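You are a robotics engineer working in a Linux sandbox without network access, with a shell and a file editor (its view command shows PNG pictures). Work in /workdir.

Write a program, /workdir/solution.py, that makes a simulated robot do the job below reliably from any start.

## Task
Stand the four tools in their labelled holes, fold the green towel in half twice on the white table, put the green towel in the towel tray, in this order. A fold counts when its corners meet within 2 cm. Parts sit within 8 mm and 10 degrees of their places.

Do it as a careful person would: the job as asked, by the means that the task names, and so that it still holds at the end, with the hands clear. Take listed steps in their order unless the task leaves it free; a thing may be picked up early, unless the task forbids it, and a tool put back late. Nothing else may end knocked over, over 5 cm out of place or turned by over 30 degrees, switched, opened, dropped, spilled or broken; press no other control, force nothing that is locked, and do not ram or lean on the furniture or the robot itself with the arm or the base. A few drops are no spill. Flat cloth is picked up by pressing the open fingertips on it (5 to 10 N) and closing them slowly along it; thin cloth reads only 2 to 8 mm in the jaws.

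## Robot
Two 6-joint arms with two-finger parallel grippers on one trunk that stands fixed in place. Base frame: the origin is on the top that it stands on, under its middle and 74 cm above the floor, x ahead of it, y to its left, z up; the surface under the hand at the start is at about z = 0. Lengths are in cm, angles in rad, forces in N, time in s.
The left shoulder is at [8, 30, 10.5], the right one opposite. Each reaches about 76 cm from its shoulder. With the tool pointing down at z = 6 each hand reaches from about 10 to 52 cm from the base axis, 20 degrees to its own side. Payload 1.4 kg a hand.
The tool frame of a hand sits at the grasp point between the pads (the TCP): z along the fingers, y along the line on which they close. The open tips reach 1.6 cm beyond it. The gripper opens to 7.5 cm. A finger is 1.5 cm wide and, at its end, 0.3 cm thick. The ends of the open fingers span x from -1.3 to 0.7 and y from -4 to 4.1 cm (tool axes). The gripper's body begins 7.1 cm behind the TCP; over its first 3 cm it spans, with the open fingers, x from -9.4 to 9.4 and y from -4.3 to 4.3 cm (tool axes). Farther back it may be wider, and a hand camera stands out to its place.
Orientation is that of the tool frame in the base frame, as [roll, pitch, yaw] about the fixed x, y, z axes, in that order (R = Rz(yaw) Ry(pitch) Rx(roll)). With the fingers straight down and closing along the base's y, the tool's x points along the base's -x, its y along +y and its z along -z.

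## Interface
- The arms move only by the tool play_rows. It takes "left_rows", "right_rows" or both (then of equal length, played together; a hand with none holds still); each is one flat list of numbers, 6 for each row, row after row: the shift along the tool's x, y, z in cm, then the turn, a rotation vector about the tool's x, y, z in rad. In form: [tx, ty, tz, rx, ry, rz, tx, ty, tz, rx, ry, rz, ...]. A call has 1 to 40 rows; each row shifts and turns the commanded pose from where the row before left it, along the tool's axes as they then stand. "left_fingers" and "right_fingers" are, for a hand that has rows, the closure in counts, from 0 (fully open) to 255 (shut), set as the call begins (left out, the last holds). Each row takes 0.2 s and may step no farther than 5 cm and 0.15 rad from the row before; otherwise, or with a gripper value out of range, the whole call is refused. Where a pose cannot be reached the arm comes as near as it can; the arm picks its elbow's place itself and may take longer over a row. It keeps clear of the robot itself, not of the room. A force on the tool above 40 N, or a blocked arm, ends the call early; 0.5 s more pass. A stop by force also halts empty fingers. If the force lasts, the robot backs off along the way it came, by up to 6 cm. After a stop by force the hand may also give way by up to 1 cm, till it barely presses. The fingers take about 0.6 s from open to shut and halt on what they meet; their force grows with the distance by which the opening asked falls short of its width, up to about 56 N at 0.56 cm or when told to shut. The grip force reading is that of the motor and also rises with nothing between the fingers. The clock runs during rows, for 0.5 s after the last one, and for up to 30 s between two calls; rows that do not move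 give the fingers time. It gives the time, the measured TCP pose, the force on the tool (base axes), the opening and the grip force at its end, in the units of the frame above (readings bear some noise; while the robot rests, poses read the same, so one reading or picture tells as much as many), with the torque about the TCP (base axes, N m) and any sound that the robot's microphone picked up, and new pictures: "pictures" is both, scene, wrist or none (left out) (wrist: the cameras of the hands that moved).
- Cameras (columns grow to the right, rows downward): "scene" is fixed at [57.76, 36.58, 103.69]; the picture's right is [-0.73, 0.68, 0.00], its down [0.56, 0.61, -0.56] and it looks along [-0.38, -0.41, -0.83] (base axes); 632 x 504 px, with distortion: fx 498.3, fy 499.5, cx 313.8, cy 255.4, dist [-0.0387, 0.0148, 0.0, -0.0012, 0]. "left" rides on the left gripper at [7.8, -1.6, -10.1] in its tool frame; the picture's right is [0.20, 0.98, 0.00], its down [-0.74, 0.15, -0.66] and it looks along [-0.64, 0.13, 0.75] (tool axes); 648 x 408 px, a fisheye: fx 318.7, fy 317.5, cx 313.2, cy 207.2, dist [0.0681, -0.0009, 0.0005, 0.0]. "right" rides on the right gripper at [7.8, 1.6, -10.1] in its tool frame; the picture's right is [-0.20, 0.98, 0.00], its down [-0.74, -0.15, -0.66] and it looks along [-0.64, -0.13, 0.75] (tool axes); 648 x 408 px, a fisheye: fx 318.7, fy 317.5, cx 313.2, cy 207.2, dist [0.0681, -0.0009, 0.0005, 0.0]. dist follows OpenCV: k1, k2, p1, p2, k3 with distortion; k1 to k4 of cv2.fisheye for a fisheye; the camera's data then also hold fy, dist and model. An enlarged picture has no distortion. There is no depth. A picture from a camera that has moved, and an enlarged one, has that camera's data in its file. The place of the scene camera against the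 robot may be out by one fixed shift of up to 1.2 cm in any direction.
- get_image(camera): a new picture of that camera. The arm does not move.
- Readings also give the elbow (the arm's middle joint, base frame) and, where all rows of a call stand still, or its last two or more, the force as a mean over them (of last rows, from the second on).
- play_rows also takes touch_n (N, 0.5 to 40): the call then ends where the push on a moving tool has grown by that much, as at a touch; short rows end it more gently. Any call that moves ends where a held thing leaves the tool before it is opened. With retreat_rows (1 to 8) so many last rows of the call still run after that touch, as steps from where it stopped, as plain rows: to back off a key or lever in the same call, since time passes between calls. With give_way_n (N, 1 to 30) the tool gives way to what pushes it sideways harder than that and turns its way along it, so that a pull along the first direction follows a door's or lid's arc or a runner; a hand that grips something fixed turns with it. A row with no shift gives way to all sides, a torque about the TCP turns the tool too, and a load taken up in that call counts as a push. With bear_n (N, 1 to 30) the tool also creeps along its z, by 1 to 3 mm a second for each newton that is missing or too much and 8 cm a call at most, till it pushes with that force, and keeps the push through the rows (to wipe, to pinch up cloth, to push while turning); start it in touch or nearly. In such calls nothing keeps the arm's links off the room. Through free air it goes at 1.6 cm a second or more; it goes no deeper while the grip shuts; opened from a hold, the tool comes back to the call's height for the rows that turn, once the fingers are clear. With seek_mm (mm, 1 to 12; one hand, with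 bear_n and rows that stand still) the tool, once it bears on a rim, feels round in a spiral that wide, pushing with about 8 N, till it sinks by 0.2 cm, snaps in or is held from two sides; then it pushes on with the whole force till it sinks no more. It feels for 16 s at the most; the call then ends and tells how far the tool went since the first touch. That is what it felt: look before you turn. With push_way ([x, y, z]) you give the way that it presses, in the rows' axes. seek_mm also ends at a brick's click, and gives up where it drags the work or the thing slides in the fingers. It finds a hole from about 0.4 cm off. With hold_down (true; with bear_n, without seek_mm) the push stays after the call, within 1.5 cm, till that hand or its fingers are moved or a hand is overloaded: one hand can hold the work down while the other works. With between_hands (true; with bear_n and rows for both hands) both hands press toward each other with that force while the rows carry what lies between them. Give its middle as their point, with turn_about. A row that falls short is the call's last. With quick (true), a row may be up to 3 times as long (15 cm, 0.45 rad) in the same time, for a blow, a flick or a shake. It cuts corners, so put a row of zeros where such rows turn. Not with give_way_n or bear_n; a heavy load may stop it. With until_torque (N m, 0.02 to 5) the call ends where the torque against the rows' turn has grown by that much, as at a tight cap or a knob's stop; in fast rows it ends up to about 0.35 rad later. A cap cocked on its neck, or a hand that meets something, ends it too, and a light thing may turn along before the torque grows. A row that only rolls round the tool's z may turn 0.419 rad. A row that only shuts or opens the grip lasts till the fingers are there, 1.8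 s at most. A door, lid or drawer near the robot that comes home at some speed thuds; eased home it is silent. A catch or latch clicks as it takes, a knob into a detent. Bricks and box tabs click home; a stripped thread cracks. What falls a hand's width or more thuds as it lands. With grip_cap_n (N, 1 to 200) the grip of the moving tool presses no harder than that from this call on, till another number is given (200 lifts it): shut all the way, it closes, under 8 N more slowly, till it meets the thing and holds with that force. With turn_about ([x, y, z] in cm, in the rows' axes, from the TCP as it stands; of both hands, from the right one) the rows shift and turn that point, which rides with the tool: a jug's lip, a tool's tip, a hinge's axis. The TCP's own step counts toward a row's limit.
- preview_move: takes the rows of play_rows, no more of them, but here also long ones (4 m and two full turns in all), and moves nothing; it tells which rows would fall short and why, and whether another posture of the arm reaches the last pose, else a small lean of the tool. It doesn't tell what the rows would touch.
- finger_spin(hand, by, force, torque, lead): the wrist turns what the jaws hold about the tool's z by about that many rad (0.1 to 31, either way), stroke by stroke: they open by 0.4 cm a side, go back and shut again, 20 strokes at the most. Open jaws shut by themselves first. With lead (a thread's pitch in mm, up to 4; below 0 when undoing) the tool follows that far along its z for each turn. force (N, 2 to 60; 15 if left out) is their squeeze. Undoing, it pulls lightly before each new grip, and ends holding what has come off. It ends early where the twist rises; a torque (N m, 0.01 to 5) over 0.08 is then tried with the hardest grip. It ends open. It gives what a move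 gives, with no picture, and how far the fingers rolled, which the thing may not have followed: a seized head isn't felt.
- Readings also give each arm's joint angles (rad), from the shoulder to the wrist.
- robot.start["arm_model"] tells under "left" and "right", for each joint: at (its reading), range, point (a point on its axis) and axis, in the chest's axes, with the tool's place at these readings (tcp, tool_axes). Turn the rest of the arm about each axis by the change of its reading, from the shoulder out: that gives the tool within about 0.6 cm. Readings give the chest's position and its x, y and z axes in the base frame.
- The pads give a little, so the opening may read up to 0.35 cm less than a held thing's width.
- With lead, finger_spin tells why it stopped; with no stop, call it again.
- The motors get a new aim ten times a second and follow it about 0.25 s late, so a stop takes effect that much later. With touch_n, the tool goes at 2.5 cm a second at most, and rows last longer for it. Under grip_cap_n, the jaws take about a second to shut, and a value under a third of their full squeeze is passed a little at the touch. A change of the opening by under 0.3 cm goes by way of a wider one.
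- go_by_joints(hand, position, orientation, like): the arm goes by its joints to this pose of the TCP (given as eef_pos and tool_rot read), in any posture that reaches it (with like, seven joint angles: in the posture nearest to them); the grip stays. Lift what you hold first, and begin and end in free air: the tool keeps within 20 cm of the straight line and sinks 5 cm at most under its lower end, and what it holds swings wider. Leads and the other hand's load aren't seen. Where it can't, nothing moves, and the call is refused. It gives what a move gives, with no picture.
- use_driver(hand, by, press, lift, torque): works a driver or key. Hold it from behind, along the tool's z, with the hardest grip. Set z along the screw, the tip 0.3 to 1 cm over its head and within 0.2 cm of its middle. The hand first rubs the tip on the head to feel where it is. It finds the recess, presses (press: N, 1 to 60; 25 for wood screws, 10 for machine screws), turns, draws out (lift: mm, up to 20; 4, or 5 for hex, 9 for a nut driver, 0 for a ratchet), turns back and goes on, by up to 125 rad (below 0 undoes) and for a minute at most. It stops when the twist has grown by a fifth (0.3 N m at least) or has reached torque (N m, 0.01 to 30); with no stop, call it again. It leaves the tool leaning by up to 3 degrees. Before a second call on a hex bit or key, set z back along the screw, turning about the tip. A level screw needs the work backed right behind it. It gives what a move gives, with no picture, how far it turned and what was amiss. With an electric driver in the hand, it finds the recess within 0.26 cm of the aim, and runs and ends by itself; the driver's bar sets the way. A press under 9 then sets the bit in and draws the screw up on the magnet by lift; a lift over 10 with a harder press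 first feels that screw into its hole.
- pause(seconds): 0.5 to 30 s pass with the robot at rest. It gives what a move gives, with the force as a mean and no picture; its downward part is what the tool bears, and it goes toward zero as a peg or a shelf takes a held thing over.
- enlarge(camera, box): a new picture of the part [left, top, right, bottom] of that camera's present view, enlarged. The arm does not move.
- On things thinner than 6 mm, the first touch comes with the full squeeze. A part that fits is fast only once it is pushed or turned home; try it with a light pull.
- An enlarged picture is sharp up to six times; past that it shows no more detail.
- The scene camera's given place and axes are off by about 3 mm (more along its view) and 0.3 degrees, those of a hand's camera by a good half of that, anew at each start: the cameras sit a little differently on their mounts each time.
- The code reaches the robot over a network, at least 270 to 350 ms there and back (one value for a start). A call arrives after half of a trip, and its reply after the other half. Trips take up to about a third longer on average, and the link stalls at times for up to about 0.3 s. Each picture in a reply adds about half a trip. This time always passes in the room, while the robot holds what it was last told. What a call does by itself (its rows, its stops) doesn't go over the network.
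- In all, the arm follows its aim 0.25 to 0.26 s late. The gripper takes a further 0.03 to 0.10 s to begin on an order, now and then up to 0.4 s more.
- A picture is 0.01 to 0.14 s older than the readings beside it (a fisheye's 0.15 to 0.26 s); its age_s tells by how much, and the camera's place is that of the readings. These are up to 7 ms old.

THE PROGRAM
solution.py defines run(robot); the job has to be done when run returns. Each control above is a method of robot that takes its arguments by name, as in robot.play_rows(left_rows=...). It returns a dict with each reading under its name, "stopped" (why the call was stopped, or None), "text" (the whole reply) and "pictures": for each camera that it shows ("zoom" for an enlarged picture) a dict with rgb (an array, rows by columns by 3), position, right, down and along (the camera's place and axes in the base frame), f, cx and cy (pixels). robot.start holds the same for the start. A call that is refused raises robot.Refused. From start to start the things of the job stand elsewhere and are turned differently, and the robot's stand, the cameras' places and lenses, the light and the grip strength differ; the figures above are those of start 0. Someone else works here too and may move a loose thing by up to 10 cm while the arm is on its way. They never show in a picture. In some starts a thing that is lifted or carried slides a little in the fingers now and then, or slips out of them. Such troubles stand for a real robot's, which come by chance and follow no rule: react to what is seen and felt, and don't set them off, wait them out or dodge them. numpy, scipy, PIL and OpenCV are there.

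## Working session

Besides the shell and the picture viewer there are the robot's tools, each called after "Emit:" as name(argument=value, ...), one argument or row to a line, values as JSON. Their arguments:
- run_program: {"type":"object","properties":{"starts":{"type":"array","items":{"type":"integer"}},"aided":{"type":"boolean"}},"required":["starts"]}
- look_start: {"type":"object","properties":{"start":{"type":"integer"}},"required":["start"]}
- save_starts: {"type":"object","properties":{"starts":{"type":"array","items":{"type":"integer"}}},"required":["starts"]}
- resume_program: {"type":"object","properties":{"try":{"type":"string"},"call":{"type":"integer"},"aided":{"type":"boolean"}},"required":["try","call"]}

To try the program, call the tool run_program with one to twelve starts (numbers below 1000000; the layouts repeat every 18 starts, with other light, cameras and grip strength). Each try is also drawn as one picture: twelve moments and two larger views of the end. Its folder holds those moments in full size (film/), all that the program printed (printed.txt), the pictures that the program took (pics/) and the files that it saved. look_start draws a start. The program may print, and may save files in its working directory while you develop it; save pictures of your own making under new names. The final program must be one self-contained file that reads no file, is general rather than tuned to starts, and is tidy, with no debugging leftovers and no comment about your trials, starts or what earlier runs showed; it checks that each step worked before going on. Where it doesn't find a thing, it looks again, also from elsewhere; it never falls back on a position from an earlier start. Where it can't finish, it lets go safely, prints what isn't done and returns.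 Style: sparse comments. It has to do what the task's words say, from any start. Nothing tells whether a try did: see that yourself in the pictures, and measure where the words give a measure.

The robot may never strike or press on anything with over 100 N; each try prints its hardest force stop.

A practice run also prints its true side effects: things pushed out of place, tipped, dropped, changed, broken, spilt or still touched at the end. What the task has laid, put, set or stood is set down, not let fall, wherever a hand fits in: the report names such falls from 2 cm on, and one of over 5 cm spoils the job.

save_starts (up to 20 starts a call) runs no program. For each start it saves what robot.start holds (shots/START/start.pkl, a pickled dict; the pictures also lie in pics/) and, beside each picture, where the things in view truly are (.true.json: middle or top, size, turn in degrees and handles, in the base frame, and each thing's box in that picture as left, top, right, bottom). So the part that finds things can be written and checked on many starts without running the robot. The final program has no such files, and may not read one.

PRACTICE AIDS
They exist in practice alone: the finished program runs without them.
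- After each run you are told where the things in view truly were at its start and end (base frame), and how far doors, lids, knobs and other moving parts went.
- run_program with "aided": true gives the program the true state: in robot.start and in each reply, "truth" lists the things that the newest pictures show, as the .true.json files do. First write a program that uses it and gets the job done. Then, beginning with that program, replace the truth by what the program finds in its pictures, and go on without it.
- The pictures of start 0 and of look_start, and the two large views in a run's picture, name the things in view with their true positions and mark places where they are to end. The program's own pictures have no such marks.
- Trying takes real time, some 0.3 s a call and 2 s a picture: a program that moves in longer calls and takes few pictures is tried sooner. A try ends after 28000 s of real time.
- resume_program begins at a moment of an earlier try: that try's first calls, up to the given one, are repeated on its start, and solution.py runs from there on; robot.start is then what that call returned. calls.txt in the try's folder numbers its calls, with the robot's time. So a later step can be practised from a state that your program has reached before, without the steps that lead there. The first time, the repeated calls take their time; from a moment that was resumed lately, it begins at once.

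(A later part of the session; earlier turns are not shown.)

```bash
cd /workdir && cat src/70_hands.py
```

```text
TIP, AHEAD = vec(0.2, 0, 1.6), heading(0)
WORK_AREA = Map([18, -50], [50, 6], 5.0).points()
PINCH_PRESS_N, LEVEL_PRESS_N, EMPTY = 8, 11, 0.07
OVERHANG, GRIP = 3.3, vec(2.5, 1.6, 0)


def tip_of(arm):
    return arm.pose.to_world(TIP)


def hand_at(point, yaw, tilt=0.0):
    rot = pointing(yaw, tilt)
    return Pose(point - rot @ TIP, rot)


def drawn_back(pose, height):
    """The hand moved along its fingers until its tips are at this height."""
    return pose.moved(pose.rot[:, 2] * (height - pose.to_world(TIP)[2]) / pose.rot[2, 2])


def reaching(arm, point, yaw, lean=0.0):
    """The hand with its fingertips at the point, tipped outward as far as it has to be; None if out of reach."""
    outward = bearing(point - arm.base)
    pose = hand_at(point, outward + np.clip(wrap(yaw - outward), -1.9, 1.9)).turned(turn(lean * heading(yaw)), point)
    return arm.eased(pose, 0.06, TIP, heading(yaw)) or arm.eased(pose, 0.06, TIP)


def sideways(arm, point, roll=0.0, slope=0.7):
    """The hand reaching in from its own side, its jaws closing over a level cloth until the roll turns that over."""
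    side = np.sign(arm.base[1])
    for tilt in np.arange(0.1, 0.9, 0.02):
        rot = turn(side * (slope - np.pi / 2) * AHEAD) @ pointing(0, tilt) @ turn(side * roll * UP)
        if arm.margin(Pose(point - rot @ TIP, rot)) > 0.15 - 0.05 * roll:
            return Pose(point - rot @ TIP, rot)
    raise Failed(f"out of the {arm.name} hand's reach")


class Pinch:
    """A place to pinch the cloth, aimed by a corner near it. The ridge that it raises runs along the hand's yaw."""

    def __init__(self, point, yaw, jaws, corner, lean=0.0):
        self.point, self.yaw, self.jaws, self.corner, self.lean = point, wrap(yaw), jaws, corner, lean


def bite(end, along, jaws):
    """A pinch of all layers at a strip's end: one finger bears on the table just outside them and sweeps them in."""
    return Pinch(end.to_world([along, jaws / 2 - 0.45, 0]), bearing(end.rot[:, 0]), jaws, end.to_world([2, 1, 0]),
                 0.012 * np.linalg.det(end.rot))


class Hands:
    """Pinches, moves and releases cloth."""

    def __init__(self, rig):
        self.rig, self.fixtures, self.obstacles, self.holding = rig, [], [], set()
        self.levels, self.yaws, self.leans = (dict.fromkeys(rig.arms, 0.0) for _ in range(3))
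        self.misses = 0

    def other(self, arm):
        return self.rig.left if arm is self.rig.right else self.rig.right

    def around(self, arm):
        centres, radii = all_balls(self.other(arm), self.other(arm).pose)
        return self.obstacles + [lambda points: (cdist(points, centres) - radii).min(1) - 1.0]

    def stance(self, arm, pinch, offset=0.0, spare=0.14):
        """The most upright hand that has both fingertips on the table at the pinch; None if there is none."""
        space = Space(arm, self.obstacles, pinch.jaws)
        for tilt in sorted(np.linspace(-0.45, 0.45, 31), key=abs):
            pose = hand_at(pinch.point + offset, pinch.yaw, tilt)
            if min(arm.margin(pose), arm.margin(pose.raised(1.5)), space.room(pose.moved(0.6 * UP - offset))) > spare:
                return pose
        return None

    def feasible(self, arm, point, yaws, jaws, corner):
        """The pinch with the first of the yaws that the arm can take; None if there is none."""
        options = (Pinch(point, yaw, jaws, corner) for yaw in yaws)
        return next((option for option in options if self.stance(arm, option)), None)

    def offset(self, arm, shape, corner, expected=None):
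        """How far off a corner of the towel lies by the arm's readings, judged by the hand's own camera."""
        view, around = self.rig.hand_view(arm), 0.0 if expected is None else expected
        view.pos = view.pos - around
        offset = shape.offset_in(view, corner, self.levels[arm] + 0.1)
        if offset is None and expected is None:
            raise Failed("the towel is no longer as it was")
        return expected if offset is None else around + offset

    def come_down(self, shape, pinches):
        for arm, pinch in pinches.items():
            self.yaws[arm], self.leans[arm] = pinch.yaw, 0.0
            space = Space(arm, self.around(arm), max(pinch.jaws, arm.opening))
            self.rig.travel(space, reaching(arm, pinch.point + 5 * UP, pinch.yaw), jaws=pinch.jaws, rest=1)
        return {arm: self.offset(arm, shape, pinch.corner) for arm, pinch in pinches.items()}

    def pinch(self, shape, pinches, within=0.8):
        """Takes the cloth and tells where the fingers came down on it."""
        offsets = self.come_down(shape, pinches)
        for attempt in range(3):
            eased = self.press(pinches, offsets)
            self.level_fingers(pinches)
            self.levels.update({arm: np.clip(tip_of(arm)[2] - 0.1, -1.2, 1.2) for arm in pinches})
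            errors = {arm: at(tip_of(arm) - self.offset(arm, shape, pinch.corner, offsets[arm]) - pinch.point, 0)
                      for arm, pinch in pinches.items()}
            note("down", [(arm.name, errors[arm][:2], self.levels[arm], self.leans[arm]) for arm in pinches])
            if attempt == 2 or all(norm(np.cross(errors[arm], heading(pinch.yaw))) < within for arm, pinch in pinches.items()):
                break
            self.ease_off(eased)
            offsets = {arm: offsets[arm] - errors[arm] for arm in pinches}
        self.lean({arm: pinch.lean for arm, pinch in pinches.items()}, bear_n=PINCH_PRESS_N)
        self.stay(pinches, rest=3, bear_n=PINCH_PRESS_N, jaws=0, grip_cap_n=7)
        self.stay(pinches, jaws=0, grip_cap_n=200)
        self.holding |= set(pinches)
        self.ease_off(eased)
        note("gripped", [arm.opening for arm in pinches], Cs())
        self.misses = (self.misses + 1) % 4
        self.check_hold()
        self.misses = 0
        return {arm: pinch.point + errors[arm] for arm, pinch in pinches.items()}

    def shove(self, shape, pinches, before, after):
        """Draws the towel over the table under the open fingertips, from the frame before to the frame after."""
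        eased = self.press(pinches, self.come_down(shape, pinches))
        frames = [before.toward(after, part) for part in np.linspace(0, 1, 13)[1:]]
        self.rig.move({arm: [arm.pose.turned(frame.rot @ before.rot.T, before.pos).moved(frame.pos - before.pos) for frame in frames]
                       for arm in pinches}, step=0.9, bear_n=5)
        note("shoved", [(tip_of(arm), arm.force, arm.margin(arm.pose)) for arm in pinches], Cs())
        self.ease_off(eased)
        self.yaws.update({arm: bearing(-arm.pose.rot[:, 0]) for arm in pinches})
        self.carry({arm: [tip_of(arm) + 5 * UP] for arm in pinches})

    def feel_table(self, arm):
        self.stay([arm], rest=8, bear_n=4, push_way=(-UP @ arm.pose.rot).tolist())
        self.levels[arm] = min(arm.pose.to_world(finger_points(arm.opening, side))[:, 2].min() for side in (1, -1))

    def clamp(self, shape, corners):
        """Grips the corners that stand out over the table's edge, flat and from the sides."""
        offsets = {}
        for arm, corner in corners.items():
            above = sideways(arm, corner.to_world([-0.5, OVERHANG + 2, 5]))
            self.rig.travel(Space(arm, self.around(arm)), above, jaws=4.0)
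            self.rig.go(arm, above.raised(-2.2))
            self.feel_table(arm)
            offsets[arm] = self.offset(arm, shape, corner.to_world([1, 2, 0])) + self.levels[arm] * UP
            note("felt", arm.name, offsets[arm], arm.force)
            self.rig.go(arm, above.raised(0.5))
        for stations in ([(-1.2, GRIP[1], 3)], [(-1.2, GRIP[1], 0)], [(-1, GRIP[1], 0), GRIP], [GRIP]):
            self.rig.move({arm: [sideways(arm, corner.to_world(station) + offsets[arm]) for station in stations]
                           for arm, corner in corners.items()}, step=1.0)
        dev_look(self, corners, "around")  #DEV
        self.stay(corners, jaws=0, grip_cap_n=7, rest=6)
        self.stay(corners, jaws=0, grip_cap_n=200)
        self.holding = set(corners)
        note("gripped", [arm.opening for arm in corners], Cs())
        dev_look(self, corners, "clamped")  #DEV
        self.check_hold()
        return {arm: at(corner.to_local(tip_of(arm) - offsets[arm]), 0) for arm, corner in corners.items()}

    def wield(self, stations, step=1.5, **options):
        """Moves both hands, which reach in sideways, through stations of their fingertips, roll and slope."""
        paths = {arm: [sideways(arm, points[arm], *turns) for points, *turns in stations] for arm in self.rig.arms}
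        if min(Space(arm, self.fixtures, arm.opening).room(pose) for arm, path in paths.items() for pose in path) < -0.5:
            raise Failed("no clear way for the hands")
        self.rig.move(paths, step=step, **options)
        self.check_hold()

    def unclamp(self):
        self.holding = set()
        self.rig.move({arm: [arm.pose.raised(0.4)] for arm in self.rig.arms}, jaws=1.4, rest=2)
        dev_look(self, self.rig.arms, "opened")  #DEV
        outward = {arm: unit(at(-arm.pose.rot[:, 2], 0)) for arm in self.rig.arms}
        self.rig.move({arm: [arm.pose.moved(4 * way + 0.5 * UP), arm.pose.moved(5 * way + 4 * UP)] for arm, way in outward.items()}, step=0.8)

    def slide(self, arm, shape, pinch, goal, yaw):
        """Draws the towel over the table under the open fingertips."""
        eased = self.press({arm: pinch}, self.come_down(shape, {arm: pinch}))
        self.yaws[arm] = yaw
        self.rig.go(arm, arm.pose.turned(turn(UP * (yaw - pinch.yaw)), tip_of(arm)).moved(goal - pinch.point), step=0.7, bear_n=5)
        self.ease_off(eased)
        self.carry({arm: [tip_of(arm) + 5 * UP]})

    def swing(self, arm, stations, step=2.0, **options):
        """Moves the fingertips through the stations, each a point and the hand's lean there."""
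        poses = [reaching(arm, point + self.levels[arm] * UP, self.yaws[arm], lean) for point, lean in stations]
        if not all(poses) or min(map(Space(arm, self.fixtures, arm.opening).room, poses)) < 0:
            raise Failed(f"no clear way for the {arm.name} hand")
        self.rig.go(arm, *poses, step=step, **options)
        self.check_hold()

    def set_down(self, arm, point, way, lean):
        """Puts a held edge down with the fingers pointing back at the cloth, and draws them out from under it."""
        self.swing(arm, [(point + 2 * UP, lean), (point + 1.3 * UP, lean)], 0.7)
        self.swing(arm, [(point + 1.3 * UP, lean)])
        dev_look(self, [arm], "low")  #DEV
        self.holding = set()
        self.swing(arm, [(point + 2.0 * UP, lean)], jaws=2.4, rest=2)
        self.swing(arm, [(point + 2.5 * way + 3.0 * UP, lean), (point + 4 * way + 7 * UP, lean / 2)], 0.8, rest=1)
        dev_look(self, [arm], "after")  #DEV

    def face(self, arm, tip, yaw, distance):
        """Looks along yaw at the towel that hangs from the other hand; gives the camera's place and its ray to the tip."""
        plumb = tip_of(self.other(arm))
        space = Space(arm, self.around(arm) + [rod(tip, plumb, distance / 2)])
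        self.rig.travel(space, hand_at(tip - distance * heading(yaw) + 2 * UP, yaw, 1.2), jaws=FULL_OPENING, rest=2)
        view = self.rig.hand_view(arm)
        return view.pos, lowest_ray(view, plumb)

    def sight_tip(self, arm, tip):
        """Finds the lowest point of the hanging towel by looking from two places at its height."""
        for _ in range(3):
            (first, first_ray), (place, ray) = (self.face(arm, tip, bearing(tip - arm.base) + side, 14) for side in (-0.4, 0.05))
            reach = np.linalg.lstsq(np.c_[-first_ray, ray][:2], (first - place)[:2], rcond=None)[0][1]
            plumb = (tip_of(self.other(arm)) - place)[:2] @ ray[:2]
            before, tip = tip, place + np.clip(reach, plumb - 10, plumb + 10) * ray
            note("sighted", tip, reach - plumb, Cs())
            if abs(tip[2] - before[2]) < 5:
                return tip
        raise Failed("the towel's lowest corner is not to be made out")

    def catch(self, arm, tip, yaw, depth):
        """Grips the lowest point of the hanging towel, from below so that no other cloth gets between the fingers."""
        way = heading(yaw)
        place, ray = self.face(arm, tip, yaw, 8)
        tip = tip + np.clip(place + ray * norm((tip - place)[:2]) - tip, -2, 2)
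        note("near", tip, yaw, Cs())
        aims = (hand_at(tip + (1.3 + depth) * way + depth * UP, yaw, tilt) for tilt in np.linspace(1.95, 1.3, 14))
        space = Space(arm, self.obstacles)
        aim = next((aim for aim in aims if min(space.room(aim), space.room(aim.moved(-8 * way))) > 1), None)
        if aim is None:
            return False
        self.rig.go(arm, aim.moved(-7.5 * way), aim, step=1.0)
        self.rig.settle({arm: aim}, 0.2)
        dev_look(self, [arm], "around")  #DEV
        self.stay([arm], jaws=0, grip_cap_n=8, rest=8)
        note("caught %.2f" % arm.opening, Cs())
        if arm.opening < 0.7:
            self.stay([arm], jaws=0, grip_cap_n=200)
        if EMPTY <= arm.opening < 0.7:
            self.holding.add(arm)
        else:
            self.stay([arm], jaws=FULL_OPENING, grip_cap_n=200)
        self.yaws[arm] = yaw
        self.rig.go(arm, aim.moved(-8 * way + 3 * UP * (arm in self.holding)), step=2.0)
        return arm in self.holding

    def press(self, pinches, offsets):
        """Presses the fingertips down. Gives for each hand the step that takes the strain off its joints again."""
        aims = {arm: self.stance(arm, pinch, offsets[arm], 0.05) for arm, pinch in pinches.items()}
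        if not all(aims.values()):
            raise Failed("the towel is out of reach")
        aims = {arm: aim.turned(turn(self.leans[arm] * heading(pinches[arm].yaw)), aim.to_world(TIP)) for arm, aim in aims.items()}
        aims = {arm: drawn_back(aim.raised(self.levels[arm]), self.levels[arm] + 1.4) for arm, aim in aims.items()}
        braces = {arm: arm.braced(aim, PINCH_PRESS_N) for arm, aim in aims.items()}
        self.rig.move({arm: [aim] for arm, aim in aims.items()}, step=1.2)
        self.rig.settle(aims, 0.15, 1 if self.holding else 3)
        self.rig.move({arm: [aim] * 4 + [aim.toward(drawn_back(braces[arm], aim.to_world(TIP)[2]), part)
                                         for part in np.linspace(0, 1, 8)] for arm, aim in aims.items()},
                      rest=2, bear_n=PINCH_PRESS_N)
        return {arm: Pose(aim.pos - braces[arm].pos + UP, aim.rot @ braces[arm].rot.T) for arm, aim in aims.items()}

    def ease_off(self, steps):
        self.rig.move({arm: [Pose(arm.pose.pos + step.pos, step.rot @ arm.pose.rot)] for arm, step in steps.items()}, step=1.2)

    def spread(self, pinches, offsets):
        """Lets go by undoing the pinch, since cloth that is merely dropped keeps the ridge."""
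        eased = self.press(pinches, offsets)
        dev_look(self, pinches, "pressed")  #DEV
        self.holding = set()
        self.stay(pinches, rest=3, bear_n=PINCH_PRESS_N, jaws={arm: pinch.jaws - 0.2 for arm, pinch in pinches.items()})
        self.ease_off(eased)
        self.carry({arm: [tip_of(arm) + 5 * UP] for arm in pinches}, rest=1)
        dev_look(self, pinches, "lifted")  #DEV

    def level_fingers(self, arms):
        """Leans each pressing hand in ever smaller steps away from the fingertip that bears, until both do."""
        steps = dict.fromkeys(arms, 0.0)
        for _ in range(10):
            pending = [arm for arm in arms if not 0 < abs(steps[arm]) < 0.012 and abs(self.leans[arm]) < 0.19]
            if not pending:
                return
            for arm in pending:
                torque = (arm.torque - np.cross(tip_of(arm) - arm.pose.pos, arm.force) / 100) @ heading(self.yaws[arm])
                steps[arm] = np.copysign(steps[arm] / (2 if torque * steps[arm] < 0 else 1) or 0.04, torque)
            self.lean({arm: steps[arm] * (arm in pending) for arm in arms}, bear_n=LEVEL_PRESS_N)

    def lean(self, angles, **options):
        for arm, angle in angles.items():
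            self.leans[arm] += angle
        self.rig.move({arm: [arm.pose.turned(turn(angle * heading(self.yaws[arm])), tip_of(arm))]
                       for arm, angle in angles.items()}, rest=2, **options)

    def check_hold(self):
        for arm in self.holding:
            if arm.opening < EMPTY:
                raise Failed(f"the {arm.name} hand does not hold the towel")

    def stay(self, arms, **options):
        return self.rig.move({arm: [arm.pose] for arm in arms}, **options)

    def carry(self, tracks, yaws=None, step=2.0, **options):
        """Moves the fingertips through the points in step with each other, turning the hands on the way."""
        tracks = {arm: np.array([tip_of(arm), *points]) for arm, points in tracks.items()}
        run = np.r_[0, np.cumsum(np.max([np.linalg.norm(np.diff(t, axis=0), axis=1) for t in tracks.values()], 0))]
        marks = np.linspace(0, run[-1], int(run[-1] / step) + 2)
        paths = {}
        for arm, track in tracks.items():
            points = np.transpose([np.interp(marks, run, axis) for axis in track.T])
            angles = np.linspace(self.yaws[arm], (yaws or self.yaws)[arm], len(marks))
            paths[arm] = [reaching(arm, point, yaw) for point, yaw in zip(points[1:], angles[1:])]
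            if not all(paths[arm]) or min(map(Space(arm, self.fixtures, arm.opening).room, paths[arm])) < 0:
                raise Failed(f"no clear way for the {arm.name} hand")
        self.yaws.update(yaws or {})
        reply = self.rig.move(paths, step=1.5 * step, **options)
        self.check_hold()
        if reply["stopped"]:
            raise Failed(reply["stopped"].split(";")[0])

    def tighten(self, most):
        """Draws the right hand away until the cloth between the hands is taut, and gives their distance."""
        left, right = self.rig.arms
        for _ in range(7):
            span = tip_of(right) - tip_of(left)
            pulls = vec(left.force @ unit(span), -right.force @ unit(span))
            note("taut?", norm(span), pulls)
            if norm(span) > most - 0.7 or pulls.min() > 2 and pulls.mean() > 3.5:
                break
            self.carry({left: [tip_of(left)], right: [tip_of(right) + min(2, most - norm(span)) * unit(span)]}, rest=3)
        return norm(tip_of(right) - tip_of(left))

    def lay(self, ends, way, profile):
        """Draws the hanging cloth along way and down; the profile gives distances before the ends and heights."""
        self.carry({arm: [at(end - back * way, self.levels[arm] + height) for back, height in profile]
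                    for arm, end in ends.items()}, step=1.6, rest=1)

    def hang(self, points, yaws):
        self.carry({arm: [at(tip_of(arm), max(tip_of(arm)[2], point[2] / 3)), point] for arm, point in points.items()},
                   yaws, rest=3)
        note("hanging", [arm.opening for arm in points], Cs())
        if VERBOSE: self.rig.zoom(box_corners(np.mean(list(points.values()), 0) * [1, 1, 0.5], [10, 12 * len(points), 15]))  #DEV

    def release(self, arms):
        self.holding -= set(arms)
        if arms:
            self.stay(arms, jaws=4.5, rest=2)
            self.carry({arm: [tip_of(arm) + 6 * UP] for arm in arms})

    def let_go(self):
        """Lowers whatever is still held onto the table, opens and lifts the hands."""
        held = [arm for arm in self.rig.arms if arm in self.holding and arm.opening >= EMPTY and tip_of(arm)[2] > 3]
        self.holding = set()
        for arm in self.rig.arms:
            with suppress(Failed):
                if held and arm not in held:
                    self.rig.stand_aside(arm, WORK_AREA, self.around(arm), always=True)
        with suppress(Failed):
            spots = {arm: at(np.clip(tip_of(arm), [26, -28, 0], [32, -12, 0]), 2) for arm in held}
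            if held:
                self.carry({arm: [at(spot, tip_of(arm)[2] - 2), spot] for arm, spot in spots.items()})
        with suppress(Failed):
            self.release([arm for arm in self.rig.arms if arm.opening < 3 or tip_of(arm)[2] < 3])
```

```bash
cd /workdir && cat dev/e32.py && cat /tmp/dry2.py && cat dev/x.py
```

```text
def pair(job):
    job.rig.zoom(box_corners(at(TRUTH['green towel']['centre'], 6), [20, 14, 6]))
def run(robot):
    next_variant()
    job = resume_job(robot); rig, H = job.rig, job.hands; L, R = rig.arms
    shape = job.survey(); strip = Oblong(shape); note('start', Cs())
    half = strip.size[1] / 2
    before = Pose(strip.pose.to_world([0, half, 0]), strip.pose.rot); after = Pose([50 + OVERHANG, -6, 0], turn(-np.pi / 2 * UP))
    yaw = bearing(strip.ahead)
    pinches = {L: Pinch(before.to_world([0, -10, 0]), yaw, 7.4, before.to_world([6, -1, 0])),
               R: Pinch(before.to_world([0, -31, 0]), yaw + 0.65, 7.4, before.to_world([6, 1 - 2 * half, 0]))}
    H.shove(shape, pinches, before, after)
    shape = job.survey(); strip = Oblong(shape); note('turned', strip.size, strip.pose.pos, bearing(strip.ahead), Cs())
    far, near = ({arm: shape.end(strip.pose.pos, way * strip.ahead, side * strip.leftward) for arm, side in ((L, 1), (R, -1))} for way in (1, -1))
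    grips = H.clamp(shape, far); note('grips', list(grips.values()))
    tips = {arm: tip_of(arm) for arm in rig.arms}
    def both(x, z): return {arm: tips[arm] + [x, 0, z] for arm in tips}
    H.wield([(both(0, 2), 0.1), (both(-1, 10), 0.7, 0.55), (both(-13, 16), 1.5, 0.45), (both(-21, 11), 2.2, 0.65)], rest=1)
    dev_look(H, rig.arms, 'top')
    offsets = {arm: H.offset(arm, shape, near[arm].to_world([1, 1, 0]), vec(P.get('drawn', 6), 0, 0)) for arm in tips}; note('offsets', list(offsets.values()))
    def over(back, z): return {arm: near[arm].to_world(grips[arm] + [0, back, z + H.levels[arm]]) + offsets[arm] for arm in tips}
    H.wield([(over(3.5, 3), 2.6, 0.8), (over(3, 1.5), 2.6, 0.8)])
    for arm in tips:
        H.feel_table(arm); H.levels[arm] -= 0.3
        offsets[arm] = H.offset(arm, shape, near[arm].to_world([1, 1, 0]), offsets[arm]); note('felt', H.levels[arm], offsets[arm], arm.force)
        rig.go(arm, arm.pose.raised(1.5))
    dev_look(H, [], 'short')
    for _ in range(2): H.wield([(over(0, 1.1), 2.6, 0.8)], 0.7)
    dev_look(H, rig.arms, 'low'); note([a.force for a in tips])
    H.unclamp()
    job.survey(); note('laid', Cs(), *spread4())
exec(open('/workdir/dev/dry.py').read().split('for s in map')[0])
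exec(open('/tmp/e.py').read())
s=3; d=load(s); F=Fake(d); rig=Rig(F); J=TowelJob(rig); H=J.hands; H.fixtures=RACK_DEV; J.look_for_tray(rig.scene)
H.check_hold=lambda:0; H.offset=lambda a,s,c,e=np.zeros(3): e; H.feel_table=lambda a:0
dev_look=lambda *a: print(a[2],F.worst); next_variant=lambda:0; resume_job=lambda r:J
S=[rect([41,-16.5,0],[14.6,39.5],0.03),rect([33.5,-6,0],[39.5,14.6],0.03),None]
J.survey=lambda:([rig.stand_aside(a,WORK_AREA,H.around(a),always=True) for a in rig.arms],S.pop(0))[1]
run(None)
VERBOSE = 2
def resume_job(robot):
    rig = dev_setup(robot); job = TowelJob(rig); job.hands.fixtures = RACK_DEV; job.look_for_tray(rig.scene)
    return job
def pic(rig, arm, what, half=9):
    t = tip_of(arm)
    rig.zoom(box_corners(at(t, t[2] / 2), [half, half, t[2] / 2 + 2])); rig.hand_view(arm)
    note(what, t, arm.opening, arm.force, Cs())
def leaning(point, yaw, lean, jaws):
    """lower fingertip at point; positive lean tips the fingers to the left of yaw"""
    rot = turn(lean * heading(yaw)) @ pointing(yaw)
    return Pose(point - rot @ vec(0, -np.sign(lean) * (jaws / 2 + 0.3) * (jaws > 0), 1.6), rot)
def side_pose(point, psi, tau, plate, jaws):
    rot = turn(tau * np.cross(heading(psi), UP)) @ pointing(psi + plate * np.pi / 2)
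    return Pose(point - rot @ vec(0, -np.sign(rot[2, 1]) * (jaws / 2 + 0.3) * (jaws > 0), 1.6), rot)
def drag(job, arm, p, yaw, shift, jaws=7.4):
    H, rig = job.hands, job.rig
    pin = Pinch(p, yaw, jaws, p); H.yaws[arm] = pin.yaw; H.leans[arm] = 0
    rig.travel(Space(arm, H.around(arm)), reaching(arm, p + 5 * UP, yaw), jaws=jaws, rest=1)
    eased = H.press({arm: pin}, {arm: 0.0})
    rig.go(arm, arm.pose.moved(shift), step=0.6, bear_n=5)
    H.ease_off(eased); H.carry({arm: [tip_of(arm) + 5 * UP]}); note('dragged', Cs())
def next_variant():
    import fcntl
    with open('/workdir/dev/queue.txt', 'r+') as f:
        fcntl.flock(f, fcntl.LOCK_EX); lines = f.read().strip().split('\n'); f.seek(0); f.truncate(); f.write('\n'.join(lines[1:]))
    P.update(eval('dict(%s)' % lines[0])); print('VARIANT', P)
```

```bash
cd /workdir && cat src/80_towel.py src/90_run.py src/60_cloth.py
```

```text
HOIST = vec(33, -26, 62)
HEM = 2.5


class TowelJob:
    """Each step looks whether the towel lies as the step before should have left it, and declines if it does not."""

    def __init__(self, rig):
        self.rig, self.left, self.right = rig, rig.left, rig.right
        self.hands = Hands(rig)
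        self.steps = [self.unravel, self.smooth, self.fold_once, self.fold_twice, self.put_away, self.lies_in_tray]
        self.stage, self.tries = 0, [0] * len(self.steps)
        self.tray, self.known_corner = None, None

    def run(self, fixtures):
        self.hands.fixtures = fixtures
        self.look_for_tray(self.rig.scene)
        for _ in range(28):
            try:
                self.advance(self.survey())
            except Failed as problem:
                print("Trying again:", problem)
                self.hands.let_go()
            if self.stage == len(self.steps):
                return

    def undone(self):
        return ["the towel is not folded twice"] * (self.stage < 4) + ["the folded towel is not in the tray"] * (self.stage < 6)

    def advance(self, shape):
        show(shape)  #DEV
        self.stage = max(self.stage, 2)
        while True:
            self.tries[self.stage] += 1
            dev_stage(self)  #DEV
            self.tries[self.stage + 1:] = [0] * len(self.tries[self.stage + 1:])
            if (self.stage == 0 or self.tries[self.stage] <= 4) and self.steps[self.stage](shape):
                break
            self.stage -= 1
        self.stage += 1

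    def survey(self):
        """Finds the towel and the tray, with the free arms out of the way."""
        rig, hands, spots = self.rig, self.hands, WORK_AREA
        for attempt in range(3):
            for arm in rig.arms:
                if arm not in hands.holding:
                    rig.stand_aside(arm, spots, hands.around(arm), always=not attempt)
            view = rig.scene_view()
            self.look_for_tray(view)
            shape = find_towel(view)
            if shape is None:
                spots = Map(TABLE_LOW + [35 * attempt, 0], TABLE_HIGH - [35 * (attempt == 0), 0], 7.0).points()
                continue
            spots = shape.rim[::12]
            if attempt or hands.holding or not view.hides(spots).any():
                return self.close_up(spots)
        raise Failed("the towel is not to be seen")

    def look_for_tray(self, view):
        self.tray = find_tray(view) or self.tray
        self.hands.obstacles = self.hands.fixtures + ([block(self.tray, TRAY)] if self.tray else [])

    def close_up(self, spots):
        shape = find_towel(self.rig.zoom(np.vstack([spots + 4 * quadrant for quadrant in QUADRANTS])))
        if shape is None:
            raise Failed("the towel is not to be seen")
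        return shape

    def at_corner(self, arm, corner):
        """With the finger plates facing outward if that can be, as they would catch more cloth otherwise."""
        yaws = bearing(-corner.inward) + vec(0, 0.3, -0.3, 0.6, -0.6, np.pi, 2.8, -2.8, 2.5, -2.5)
        return self.hands.feasible(arm, corner.inset(2.0 + self.hands.misses), yaws, 4.5, corner.inset(1.5))

    def unravel(self, shape):
        """Hung from anywhere, the towel's lowest point is a corner; hung from a corner, it is the opposite one."""
        hands, left, right = self.hands, self.left, self.right
        known = self.known_corner if hands.misses < 2 else None
        corners = sorted(shape.corners(3.0), key=lambda corner: corner.angle if known is None else norm(corner.pos - known))
        options = [(arm, corner) for arm in (right, left) for corner in corners if self.at_corner(arm, corner)]
        if not options:
            raise Failed("the towel is out of reach")
        arm, corner = options[(self.tries[0] - 1) // 2 % min(len(options), 3) if known is None else 0]
        hands.pinch(shape, {arm: self.at_corner(arm, corner)})
        self.known_corner = None
        if arm is left:
            hands.carry({left: [tip_of(left) + 40 * UP, vec(28, -12, 40), vec(28, -12, 6)]})
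            hands.release([left])
            return True
        hands.carry({right: [tip_of(right) + 8 * UP, HOIST]}, {right: -1.3}, step=3.0, rest=3)
        tip, side = HOIST - (TOWEL_DIAGONAL - 3) * UP, 0.0
        for attempt in range(4):
            tip = hands.sight_tip(left, tip)
            side = np.copysign(0.5, -side) if attempt else np.clip((HOIST - tip) @ heading(0.32) / 7, -0.5, 0.5)
            if hands.catch(left, tip, side - 1.25, 0.6 + 0.7 * attempt):
                self.lay_taut(norm(tip_of(right) - tip))
                return True
            hands.check_hold()
        raise Failed("the towel's lowest corner was not caught")

    def lay_taut(self, length):
        """Lays the towel down by its diagonal. One hand then changes over to a trailing corner, to get hold of a long edge."""
        hands, left, right = self.hands, self.left, self.right
        along, way, end = heading(-1.27), heading(np.pi + 0.2), vec(16, 1, 0)
        start, span = end - 25 * way + 27 * UP, min(length, TOWEL_DIAGONAL - 4)
        hands.carry({right: [at(start + (span - 10) * along, 44)]}, {right: bearing(along)}, step=3.0)
        hands.carry({left: [start], right: [start + span * along]}, dict.fromkeys(self.rig.arms, bearing(along)), rest=3)
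        span = hands.tighten(TOWEL_DIAGONAL - 2)
        note("span", span, Cs())
        hands.lay({left: end, right: end + span * along}, way, [(25, 23), (16, 17), (3, 3.5), (0, 1.5)])
        shape = self.close_up(np.array([end + x * along - y * way for x in (0, span) for y in (0, 20)]))
        show(shape)  #DEV
        held = {arm: Corner(at(tip_of(arm), 0) - 1.5 * side * along, side * along, 0) for arm, side in ((left, 1), (right, -1))}
        keepers = [left, right] if span > TOWEL_DIAGONAL - 9 else [left]
        edge = self.far_edge(shape, [Edge(shape, (held[arm], corner)) for arm in keepers for corner in shape.corners()])
        if edge and edge.right is held[right]:
            hands.release([left])
            self.pinch_and_smooth(shape, edge)
        else:
            self.known_corner = end
            hands.release(self.rig.arms)

    def along_edge(self, edge):
        """A pinch near each end of the edge that is not held yet, with the ridges along it; None for one out of reach."""
        pinches, shift = {}, 0.4 * self.hands.misses
        for arm, corner, side in ((self.left, edge.left, 1), (self.right, edge.right, -1)):
            square = corner in edge.square
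            point = corner.pos + 1.9 * side * edge.along + (HEM + shift) * edge.inward if square else corner.inset(2.9 + 2 * shift)
            yaws = bearing(side * edge.along) + side * np.linspace(0, 0.6, 13)
            if corner.angle:
                pinches[arm] = self.hands.feasible(arm, point, yaws, (3.4 if square else 4.5) + shift, corner.inset(1.5))
        return pinches

    def draw_in(self, taut=False):
        """Lets the towel hang before the table and draws it in over the edge, which unrolls its lower hem."""
        hands, left, right, along = self.hands, self.left, self.right, heading(-1.52)
        end, span = vec(22, -2, 0), min(norm(tip_of(right) - tip_of(left)) + 0.5, TOWEL_LONG)
        beyond = TABLE_HIGH[0] + 5 - end[0]
        start = end + beyond * AHEAD + (TOWEL_SHORT - 3) * UP
        hands.hang({left: start, right: start + span * along}, {arm: bearing(along * -np.sign(hands.yaws[arm])) for arm in (left, right)})
        if taut:
            span = hands.tighten(TOWEL_LONG - 2)
        hands.lay({left: end, right: end + span * along}, -AHEAD, [(beyond, 16), (beyond - 7, 13), (0, 11.5)])

    def lay_short(self):
        """Puts the held edge down on the towel, leaving the far edge bare."""
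        self.hands.lay({arm: tip_of(arm) + 7.5 * AHEAD for arm in self.rig.arms}, AHEAD, [(4, 5), (0, 1.8)])
        self.hands.release(self.rig.arms)

    def pinch_and_smooth(self, shape, edge):
        self.hands.pinch(shape, self.along_edge(edge))
        self.draw_in(taut=True)
        self.lay_short()

    def smooth(self, shape):
        """Draws the towel over the table by its far edge, after which the other edge lies flat."""
        edge = shape.area > 0.46 * TOWEL_AREA and self.far_edge(shape, shape.edges())
        if edge:
            self.pinch_and_smooth(shape, edge)
        return bool(edge)

    def far_edge(self, shape, edges):
        """The long edge on the far side that is best to grip. Of two flaps, the upper one shows its edge throughout."""
        edges = [edge for edge in edges if abs(edge.length - TOWEL_LONG) < 4.5 and edge.inward[0] < -0.5 and edge.follows_cloth
                 and (edge.left in edge.square and edge.free[:6].all() or edge.right in edge.square and edge.free[-6:].all())
                 and (edge.free.all() or shape.seam(edge) > 0.02)]
        note("flaps", [(e.left.pos[:2], e.right.pos[:2], len(e.square), e.free.all(), round(shape.seam(e), 4), round(unit(shape.view.pos - e.middle) @ e.inward, 2)) for e in edges])
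        edges.sort(reverse=True, key=lambda edge: 2.0 * edge.clean + 1.0 * edge.free.all() + shape.seam(edge)
                   + 0.01 * unit(shape.view.pos - edge.middle) @ edge.inward)
        return next((edge for edge in edges if all(self.along_edge(edge).values())), None)

    def fold_once(self, shape):
        """Hangs the towel by its far edge, lays its lower half down and brings the upper half forward onto that."""
        hands, arms = self.hands, self.rig.arms
        held = shape.area > 0.55 * TOWEL_AREA and self.far_edge(shape, shape.edges())
        if not (held and held.clean):
            return False
        spots = hands.pinch(shape, self.along_edge(held))
        offsets = {arm: at(tip_of(arm) - spots[arm], 0) for arm in arms}
        spots = {arm: frame.to_local(spots[arm]) for arm, frame in zip(arms, held.frames(shape))}
        self.draw_in()
        shape = self.close_up(np.array([at(tip_of(arm) + x * AHEAD, 0) for arm in arms for x in (4, 22)]))
        show(shape)  #DEV
        edge = self.far_edge(shape, shape.edges())
        if not (edge and edge.clean):
            self.lay_short()
            raise Failed("the towel's corners do not lie flat yet")
        pinches = self.along_edge(edge)
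        for arm, frame in zip(arms, edge.frames(shape)):
            pinches[arm].point = frame.to_world(spots[arm] - [0, 0.2, 0])
        for back, height in ((8, 7), (4, 3.5), (0, 2.4)):
            hands.lay({arm: pinches[arm].point + offsets[arm] for arm in arms}, -edge.inward, [(back, height)])
            if back:
                offsets = {arm: hands.offset(arm, shape, pinches[arm].corner, offsets[arm]) for arm in arms}
            note("over", back, Cs())
        hands.spread(pinches, offsets)
        return True

    def fold_twice(self, shape):
        """Takes the strip by the very edge of its left end and turns that over onto the right end."""
        hands, right, strip = self.hands, self.right, Oblong(shape)
        note("strip?", strip.size, strip.fill, cdiff())
        if not (strip.fill > 0.88 and abs(strip.size[1] - TOWEL_LONG - 1) < 2 and abs(strip.size[0] - 15) < 2):
            return False
        near, far = (shape.end(strip.pose.pos, side * strip.leftward, -strip.ahead) for side in (1, -1))
        pinch = bite(near, P.get("side2", 10), P.get("jaws2", 4.5))
        if not hands.stance(right, pinch):
            return False
        spot = hands.pinch(shape, {right: pinch}, 0.25)[right]
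        dev_look(hands, [right], "bit")  #DEV
        start, way = at(tip_of(right), 0), -far.rot[:, 1]
        goal = far.to_world([near.to_local(spot)[0], P.get("short2", 3.0), 0])
        hands.yaws[right] = bearing(far.rot[:, 0])
        arc = [(0.03, 3, 0), (0.25, 10, 0), (0.5, P.get("high2", 13.5), 0.1), (0.75, 10, 0.5), (0.88, 5, 0.8)]
        hands.swing(right, [(start + part * (goal - start) + height * UP, lean) for part, height, lean in arc], rest=1)
        goal += hands.offset(right, shape, far.to_world([2, 0, 0]), start - spot)
        note("over", goal, Cs())
        hands.set_down(right, goal, way, 0.8)
        return True

    def put_away(self, shape):
        """Takes the folded towel by its last crease and draws it over the rim into the tray."""
        hands, left, right, pack = self.hands, self.left, self.right, Oblong(shape)
        note("pack?", pack.size, pack.fill, *spread4())
        if not (pack.fill > 0.8 and abs(pack.size[1] - 20) < 3 and abs(pack.size[0] - 15.5) < 3):
            return False
        if self.tray is None:
            raise Failed("the tray is not to be seen")
        way = self.tray.rot[:, 1]
        yaw = bearing(way) - np.pi / 2
        for attempt in range(3):
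            crease = shape.end(pack.pose.pos, pack.leftward, -pack.ahead)
            pinch = bite(crease, 7.2, P.get("jaws3", 2.6))
            if hands.stance(left, pinch):
                break
            hands.slide(right, shape, Pinch(crease.to_world([7.2, 4.5, 0]), pinch.yaw + np.pi / 2, 7.4, pinch.corner),
                        self.tray.pos - (TRAY_HALF[1] + 11) * way, bearing(way))
            shape = self.survey()
            pack = Oblong(shape)
            note("slid", pack.size, pack.fill, *spread4())
        hands.pinch(shape, {left: pinch}, 0.3)
        dev_look(hands, [left], "bit")  #DEV
        start, wall = at(tip_of(left), 0), self.tray.pos + TRAY_HALF[1] * way
        hands.yaws[left], lean = yaw, -P.get("lean3", 0.5)
        hands.swing(left, [(start + 2 * way + 3 * UP, 0), (start + 4 * way + 5 * UP, lean / 2), (wall - 18 * way + 4.5 * UP, lean)], 1.2)
        dev_look(hands, [left], "rim")  #DEV
        hands.swing(left, [(wall - 0.4 * way + 3.8 * UP, lean)], 1.2, rest=2)
        dev_look(hands, [left], "in")  #DEV
        hands.set_down(left, wall - 1.8 * way + 1.2 * UP, way, lean)
        return True

    def lies_in_tray(self, shape):
        pack = Oblong(shape)
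        note("tray?", abs(self.tray.to_local(shape.rim)).max(0), pack.size, pack.fill, *spread4())
        return True



def get_ready(rig):
    rig.move({arm: [arm.eased(arm.pose.raised(height)) for height in (3, 6)] for arm in rig.arms})
    for arm in rig.arms:
        rig.stand_aside(arm, [arm.base + [x, y, 0] for x in (-3, 3) for y in (-9, -6, 6, 9)])
    rig.calibrate_scene()


def run(robot):
    rig = Rig(robot)
    tools, towel = ToolJob(rig), TowelJob(rig)
    try:
        get_ready(rig)
        tools.run()
        note("TOOLS DONE", tools.undone(), [truth_of(tool) for tool in TOOLS])
        if not tools.undone():
            towel.run(tools.obstacles())
    except (Failed, robot.Refused) as problem:
        print("Giving up:", problem)
    for remark in tools.undone() + towel.undone():
        print("Not done:", remark)
TOWEL_SHORT, TOWEL_LONG = 28.0, 38.5
TOWEL_DIAGONAL, TOWEL_AREA = np.hypot(TOWEL_SHORT, TOWEL_LONG), TOWEL_SHORT * TOWEL_LONG
TABLE = Map(TABLE_LOW, TABLE_HIGH + [3, 0], 0.2)


def green_in(view):
    return (grown(colour_mask(view, "green"), 3) & colour_mask(view, "green", 0.8)).astype(np.float32)


class Corner:
    def __init__(self, pos, inward, angle):
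        self.pos, self.inward, self.angle = pos, inward, angle

    def inset(self, distance):
        return self.pos + distance * self.inward


class Edge:
    """The straight line between two corners of the outline, from the left one to the right one."""

    def __init__(self, shape, ends):
        self.right, self.left = sorted(ends, key=lambda corner: corner.pos[1])
        self.middle, self.length = (self.left.pos + self.right.pos) / 2, norm(self.right.pos - self.left.pos)
        self.along = unit(self.right.pos - self.left.pos)
        self.inward = np.cross(UP, self.along) * np.sign(np.cross(UP, self.along) @ (self.left.inward + self.right.inward))
        self.line = np.linspace(self.left.pos, self.right.pos, 40)
        self.free, self.follows_cloth = shape.depth(self.line) < 1.6, shape.depth(self.line).min() > -2.5
        self.square = [corner for corner, side in ((self.left, 1), (self.right, -1)) if abs(corner.angle - 1.6) < 0.35
                       and corner.inward @ unit(side * self.along + self.inward) > np.cos(0.25)]
        self.clean = len(self.square) == 2 and self.free.all() and abs(self.length - TOWEL_LONG) < 1.6

    def frames(self, shape):
        """The frames at its left and its right corner; x runs along the edge, y into the cloth."""
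        for corner, along in ((self.left, self.along), (self.right, -self.along)):
            frame = Pose(corner.pos, np.c_[along, self.inward, UP])
            beside, before = (frame.to_local(shape.rim_from(frame.to_world(np.linspace([1, 1, 0], [2.5, 2.5, 0], 5)), -way))
                              for way in (along, self.inward))
            yield frame.moved(np.median(beside[:, 0]) * along + np.median(before[:, 1]) * self.inward)


class Shape:
    """The towel's outline on the table."""

    def __init__(self, view, mask):
        self.view, self.mask = view, mask
        inside, outside = (np.maximum(ndimage.distance_transform_edt(part) - 0.5, 0) for part in (mask, ~mask))
        self.depths = ndimage.gaussian_filter((inside - outside) * TABLE.cell, 0.8)
        self.area = mask.sum() * TABLE.cell ** 2
        self.middle = at(TABLE.xy[mask].mean(0), 0)
        rim = ndimage.gaussian_filter1d(TABLE.low + outline(mask)[:, ::-1] * TABLE.cell, 1.0, axis=0, mode="wrap")
        run = np.r_[0, np.cumsum(np.linalg.norm(np.diff(rim, axis=0), axis=1))]
        steps = np.arange(0, run[-1], 0.2)
        self.rim = np.c_[np.interp(steps, run, rim[:, 0]), np.interp(steps, run, rim[:, 1]), 0 * steps]

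    def corners(self, widest=2.4):
        """The outline's outward bends, each with the angle between its sides."""
        before, after = (unit(np.roll(self.rim, steps, 0) - self.rim) for steps in (18, -18))
        angles = np.arccos(np.clip((before * after).sum(1), -1, 1))
        sharpest = np.flatnonzero((angles == ndimage.minimum_filter1d(angles, 25, mode="wrap")) & (angles < widest))
        found = [Corner(self.rim[i], unit(before[i] + after[i]), angles[i]) for i in sharpest]
        return [corner for corner in found if self.depth(corner.inset(0.7)) > 0]

    def depth(self, points):
        """How far inside the outline the points are."""
        cells = TABLE.cells(points)
        return ndimage.map_coordinates(self.depths, cells.reshape(-1, 2).T, order=1, mode="nearest").reshape(cells.shape[:-1])

    def edges(self):
        return [Edge(self, ends) for ends in combinations(self.corners(), 2)]

    def rim_from(self, starts, way):
        """Where the outline is crossed on the way out from these points."""
        tracks = starts[:, None] + np.arange(0, 45, 0.05)[:, None] * way
        return tracks[np.arange(len(starts)), np.argmin(self.depth(tracks) > 0, 1)]

    def side(self, starts, way):
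        """A point of the straight side that is met on the way out from these points, and its outward direction."""
        dx, dy, x, y = cv2.fitLine(self.rim_from(starts, way)[:, :2].astype(np.float32), cv2.DIST_L1, 0, 0.01, 0.01).ravel()
        return vec(x, y, 0), vec(dy, -dx, 0) * np.sign(vec(dy, -dx, 0) @ way)

    def end(self, inside, way, across):
        """The frame at the corner of a strip that lies toward way and across; x runs along the end, y into the strip."""
        point, way = self.side(inside + np.linspace(-3, 3, 15)[:, None] * across, way)
        beside, across = self.side(point - np.linspace(1.5, 8, 15)[:, None] * way, across)
        point, way = self.side(beside - np.linspace(1.5, 12, 15)[:, None] * across, way)
        corner = np.linalg.lstsq([way, across], [point @ way, beside @ across], rcond=None)[0]
        return Pose(corner, np.c_[unit(across @ way * way - across), -way, UP])

    def seam(self, edge):
        """How plainly a dark line follows the edge where it crosses the cloth."""
        band = np.linspace(edge.left.pos, edge.right.pos, 300)[:, None] + np.linspace(-2, 2, 61)[:, None] * edge.inward
        shade = np.log(sample(self.view.rgb[..., 1].astype(np.float32), self.view.project(band)) + 8)
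        groove = ndimage.gaussian_filter(shade, (4, 4)) - ndimage.gaussian_filter(shade, (4, 1))
        inside = self.depth(band) > 1.0
        return float((groove * inside).max(1)[inside[:, 30]].mean()) if inside[:, 30].any() else 0.0

    def offset_in(self, view, point, level, slack=4.0):
        """How far off the outline around the point appears in a hand's picture, or None if it looks different."""
        near = Map(point - 5 - slack, point + 5 + slack, 0.1)
        margin = int(slack / near.cell)
        known = near.picture(view, level, (~view.blind).astype(np.float32))
        seen = (2 * near.picture(view, level, green_in(view)) - 1) * known
        expected = 2 * sample(self.mask.astype(np.float32), TABLE.cells(near.xy)[..., ::-1]) - 1
        weight = np.exp(-((near.xy - point[:2]) ** 2).sum(-1) / 18).astype(np.float32)
        inner = np.s_[margin:-margin, margin:-margin]
        match = cv2.matchTemplate(seen, (expected * weight)[inner], cv2.TM_CCORR)
        match /= cv2.matchTemplate(known, weight[inner], cv2.TM_CCORR) + 1
        shifts = (np.moveaxis(np.indices(match.shape), 0, -1) - margin) * near.cell
        best = np.unravel_index(np.argmax(match - 0.003 * (shifts ** 2).sum(-1)), match.shape)
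        note("match", shifts[best], match[best])
        return at(shifts[best], 0) if match[best] > 0.68 and abs(shifts[best]).max() < slack - 0.15 else None


class Oblong:
    """The rectangle around an outline, with its axes nearest to those of the base."""

    def __init__(self, shape):
        middle, _, degrees = cv2.minAreaRect(shape.rim[:, :2].astype(np.float32))
        self.shape, self.pose = shape, Pose(at(middle, 0), turn(UP * wrap(np.radians(degrees), np.pi / 2)))
        self.ahead, self.leftward, _ = self.pose.rot.T
        self.size = np.ptp(self.pose.to_local(shape.rim), axis=0)
        self.fill = shape.area / self.size[:2].prod()


def lowest_ray(view, plumb):
    """The ray to the lowest point of the towel that hangs from plumb, scaled to reach out one cm on the level."""
    rays = np.vstack([np.empty((0, 3))] + [view.rays(pixels_of(blob)) for blob in blobs(green_in(view) > 0.5, 80)])
    rays /= np.linalg.norm(rays[:, :2], axis=1, keepdims=True)
    points = view.pos + rays * norm((plumb - view.pos)[:2])
    rays = rays[(np.linalg.norm((points - plumb)[:, :2], axis=1) < 15) & (points[:, 2] > 6)]
    if not len(rays):
        raise Failed("the lifted towel is not to be seen")
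    return rays[rays[:, 2] < rays[:, 2].min() + 0.006].mean(0)


def find_towel(view):
    found = blobs(closed(TABLE.picture(view, 0.2, green_in(view)) > 0.5, 1), 40 / TABLE.cell ** 2)
    return Shape(view, ndimage.binary_fill_holes(found[0])) if found else None
```

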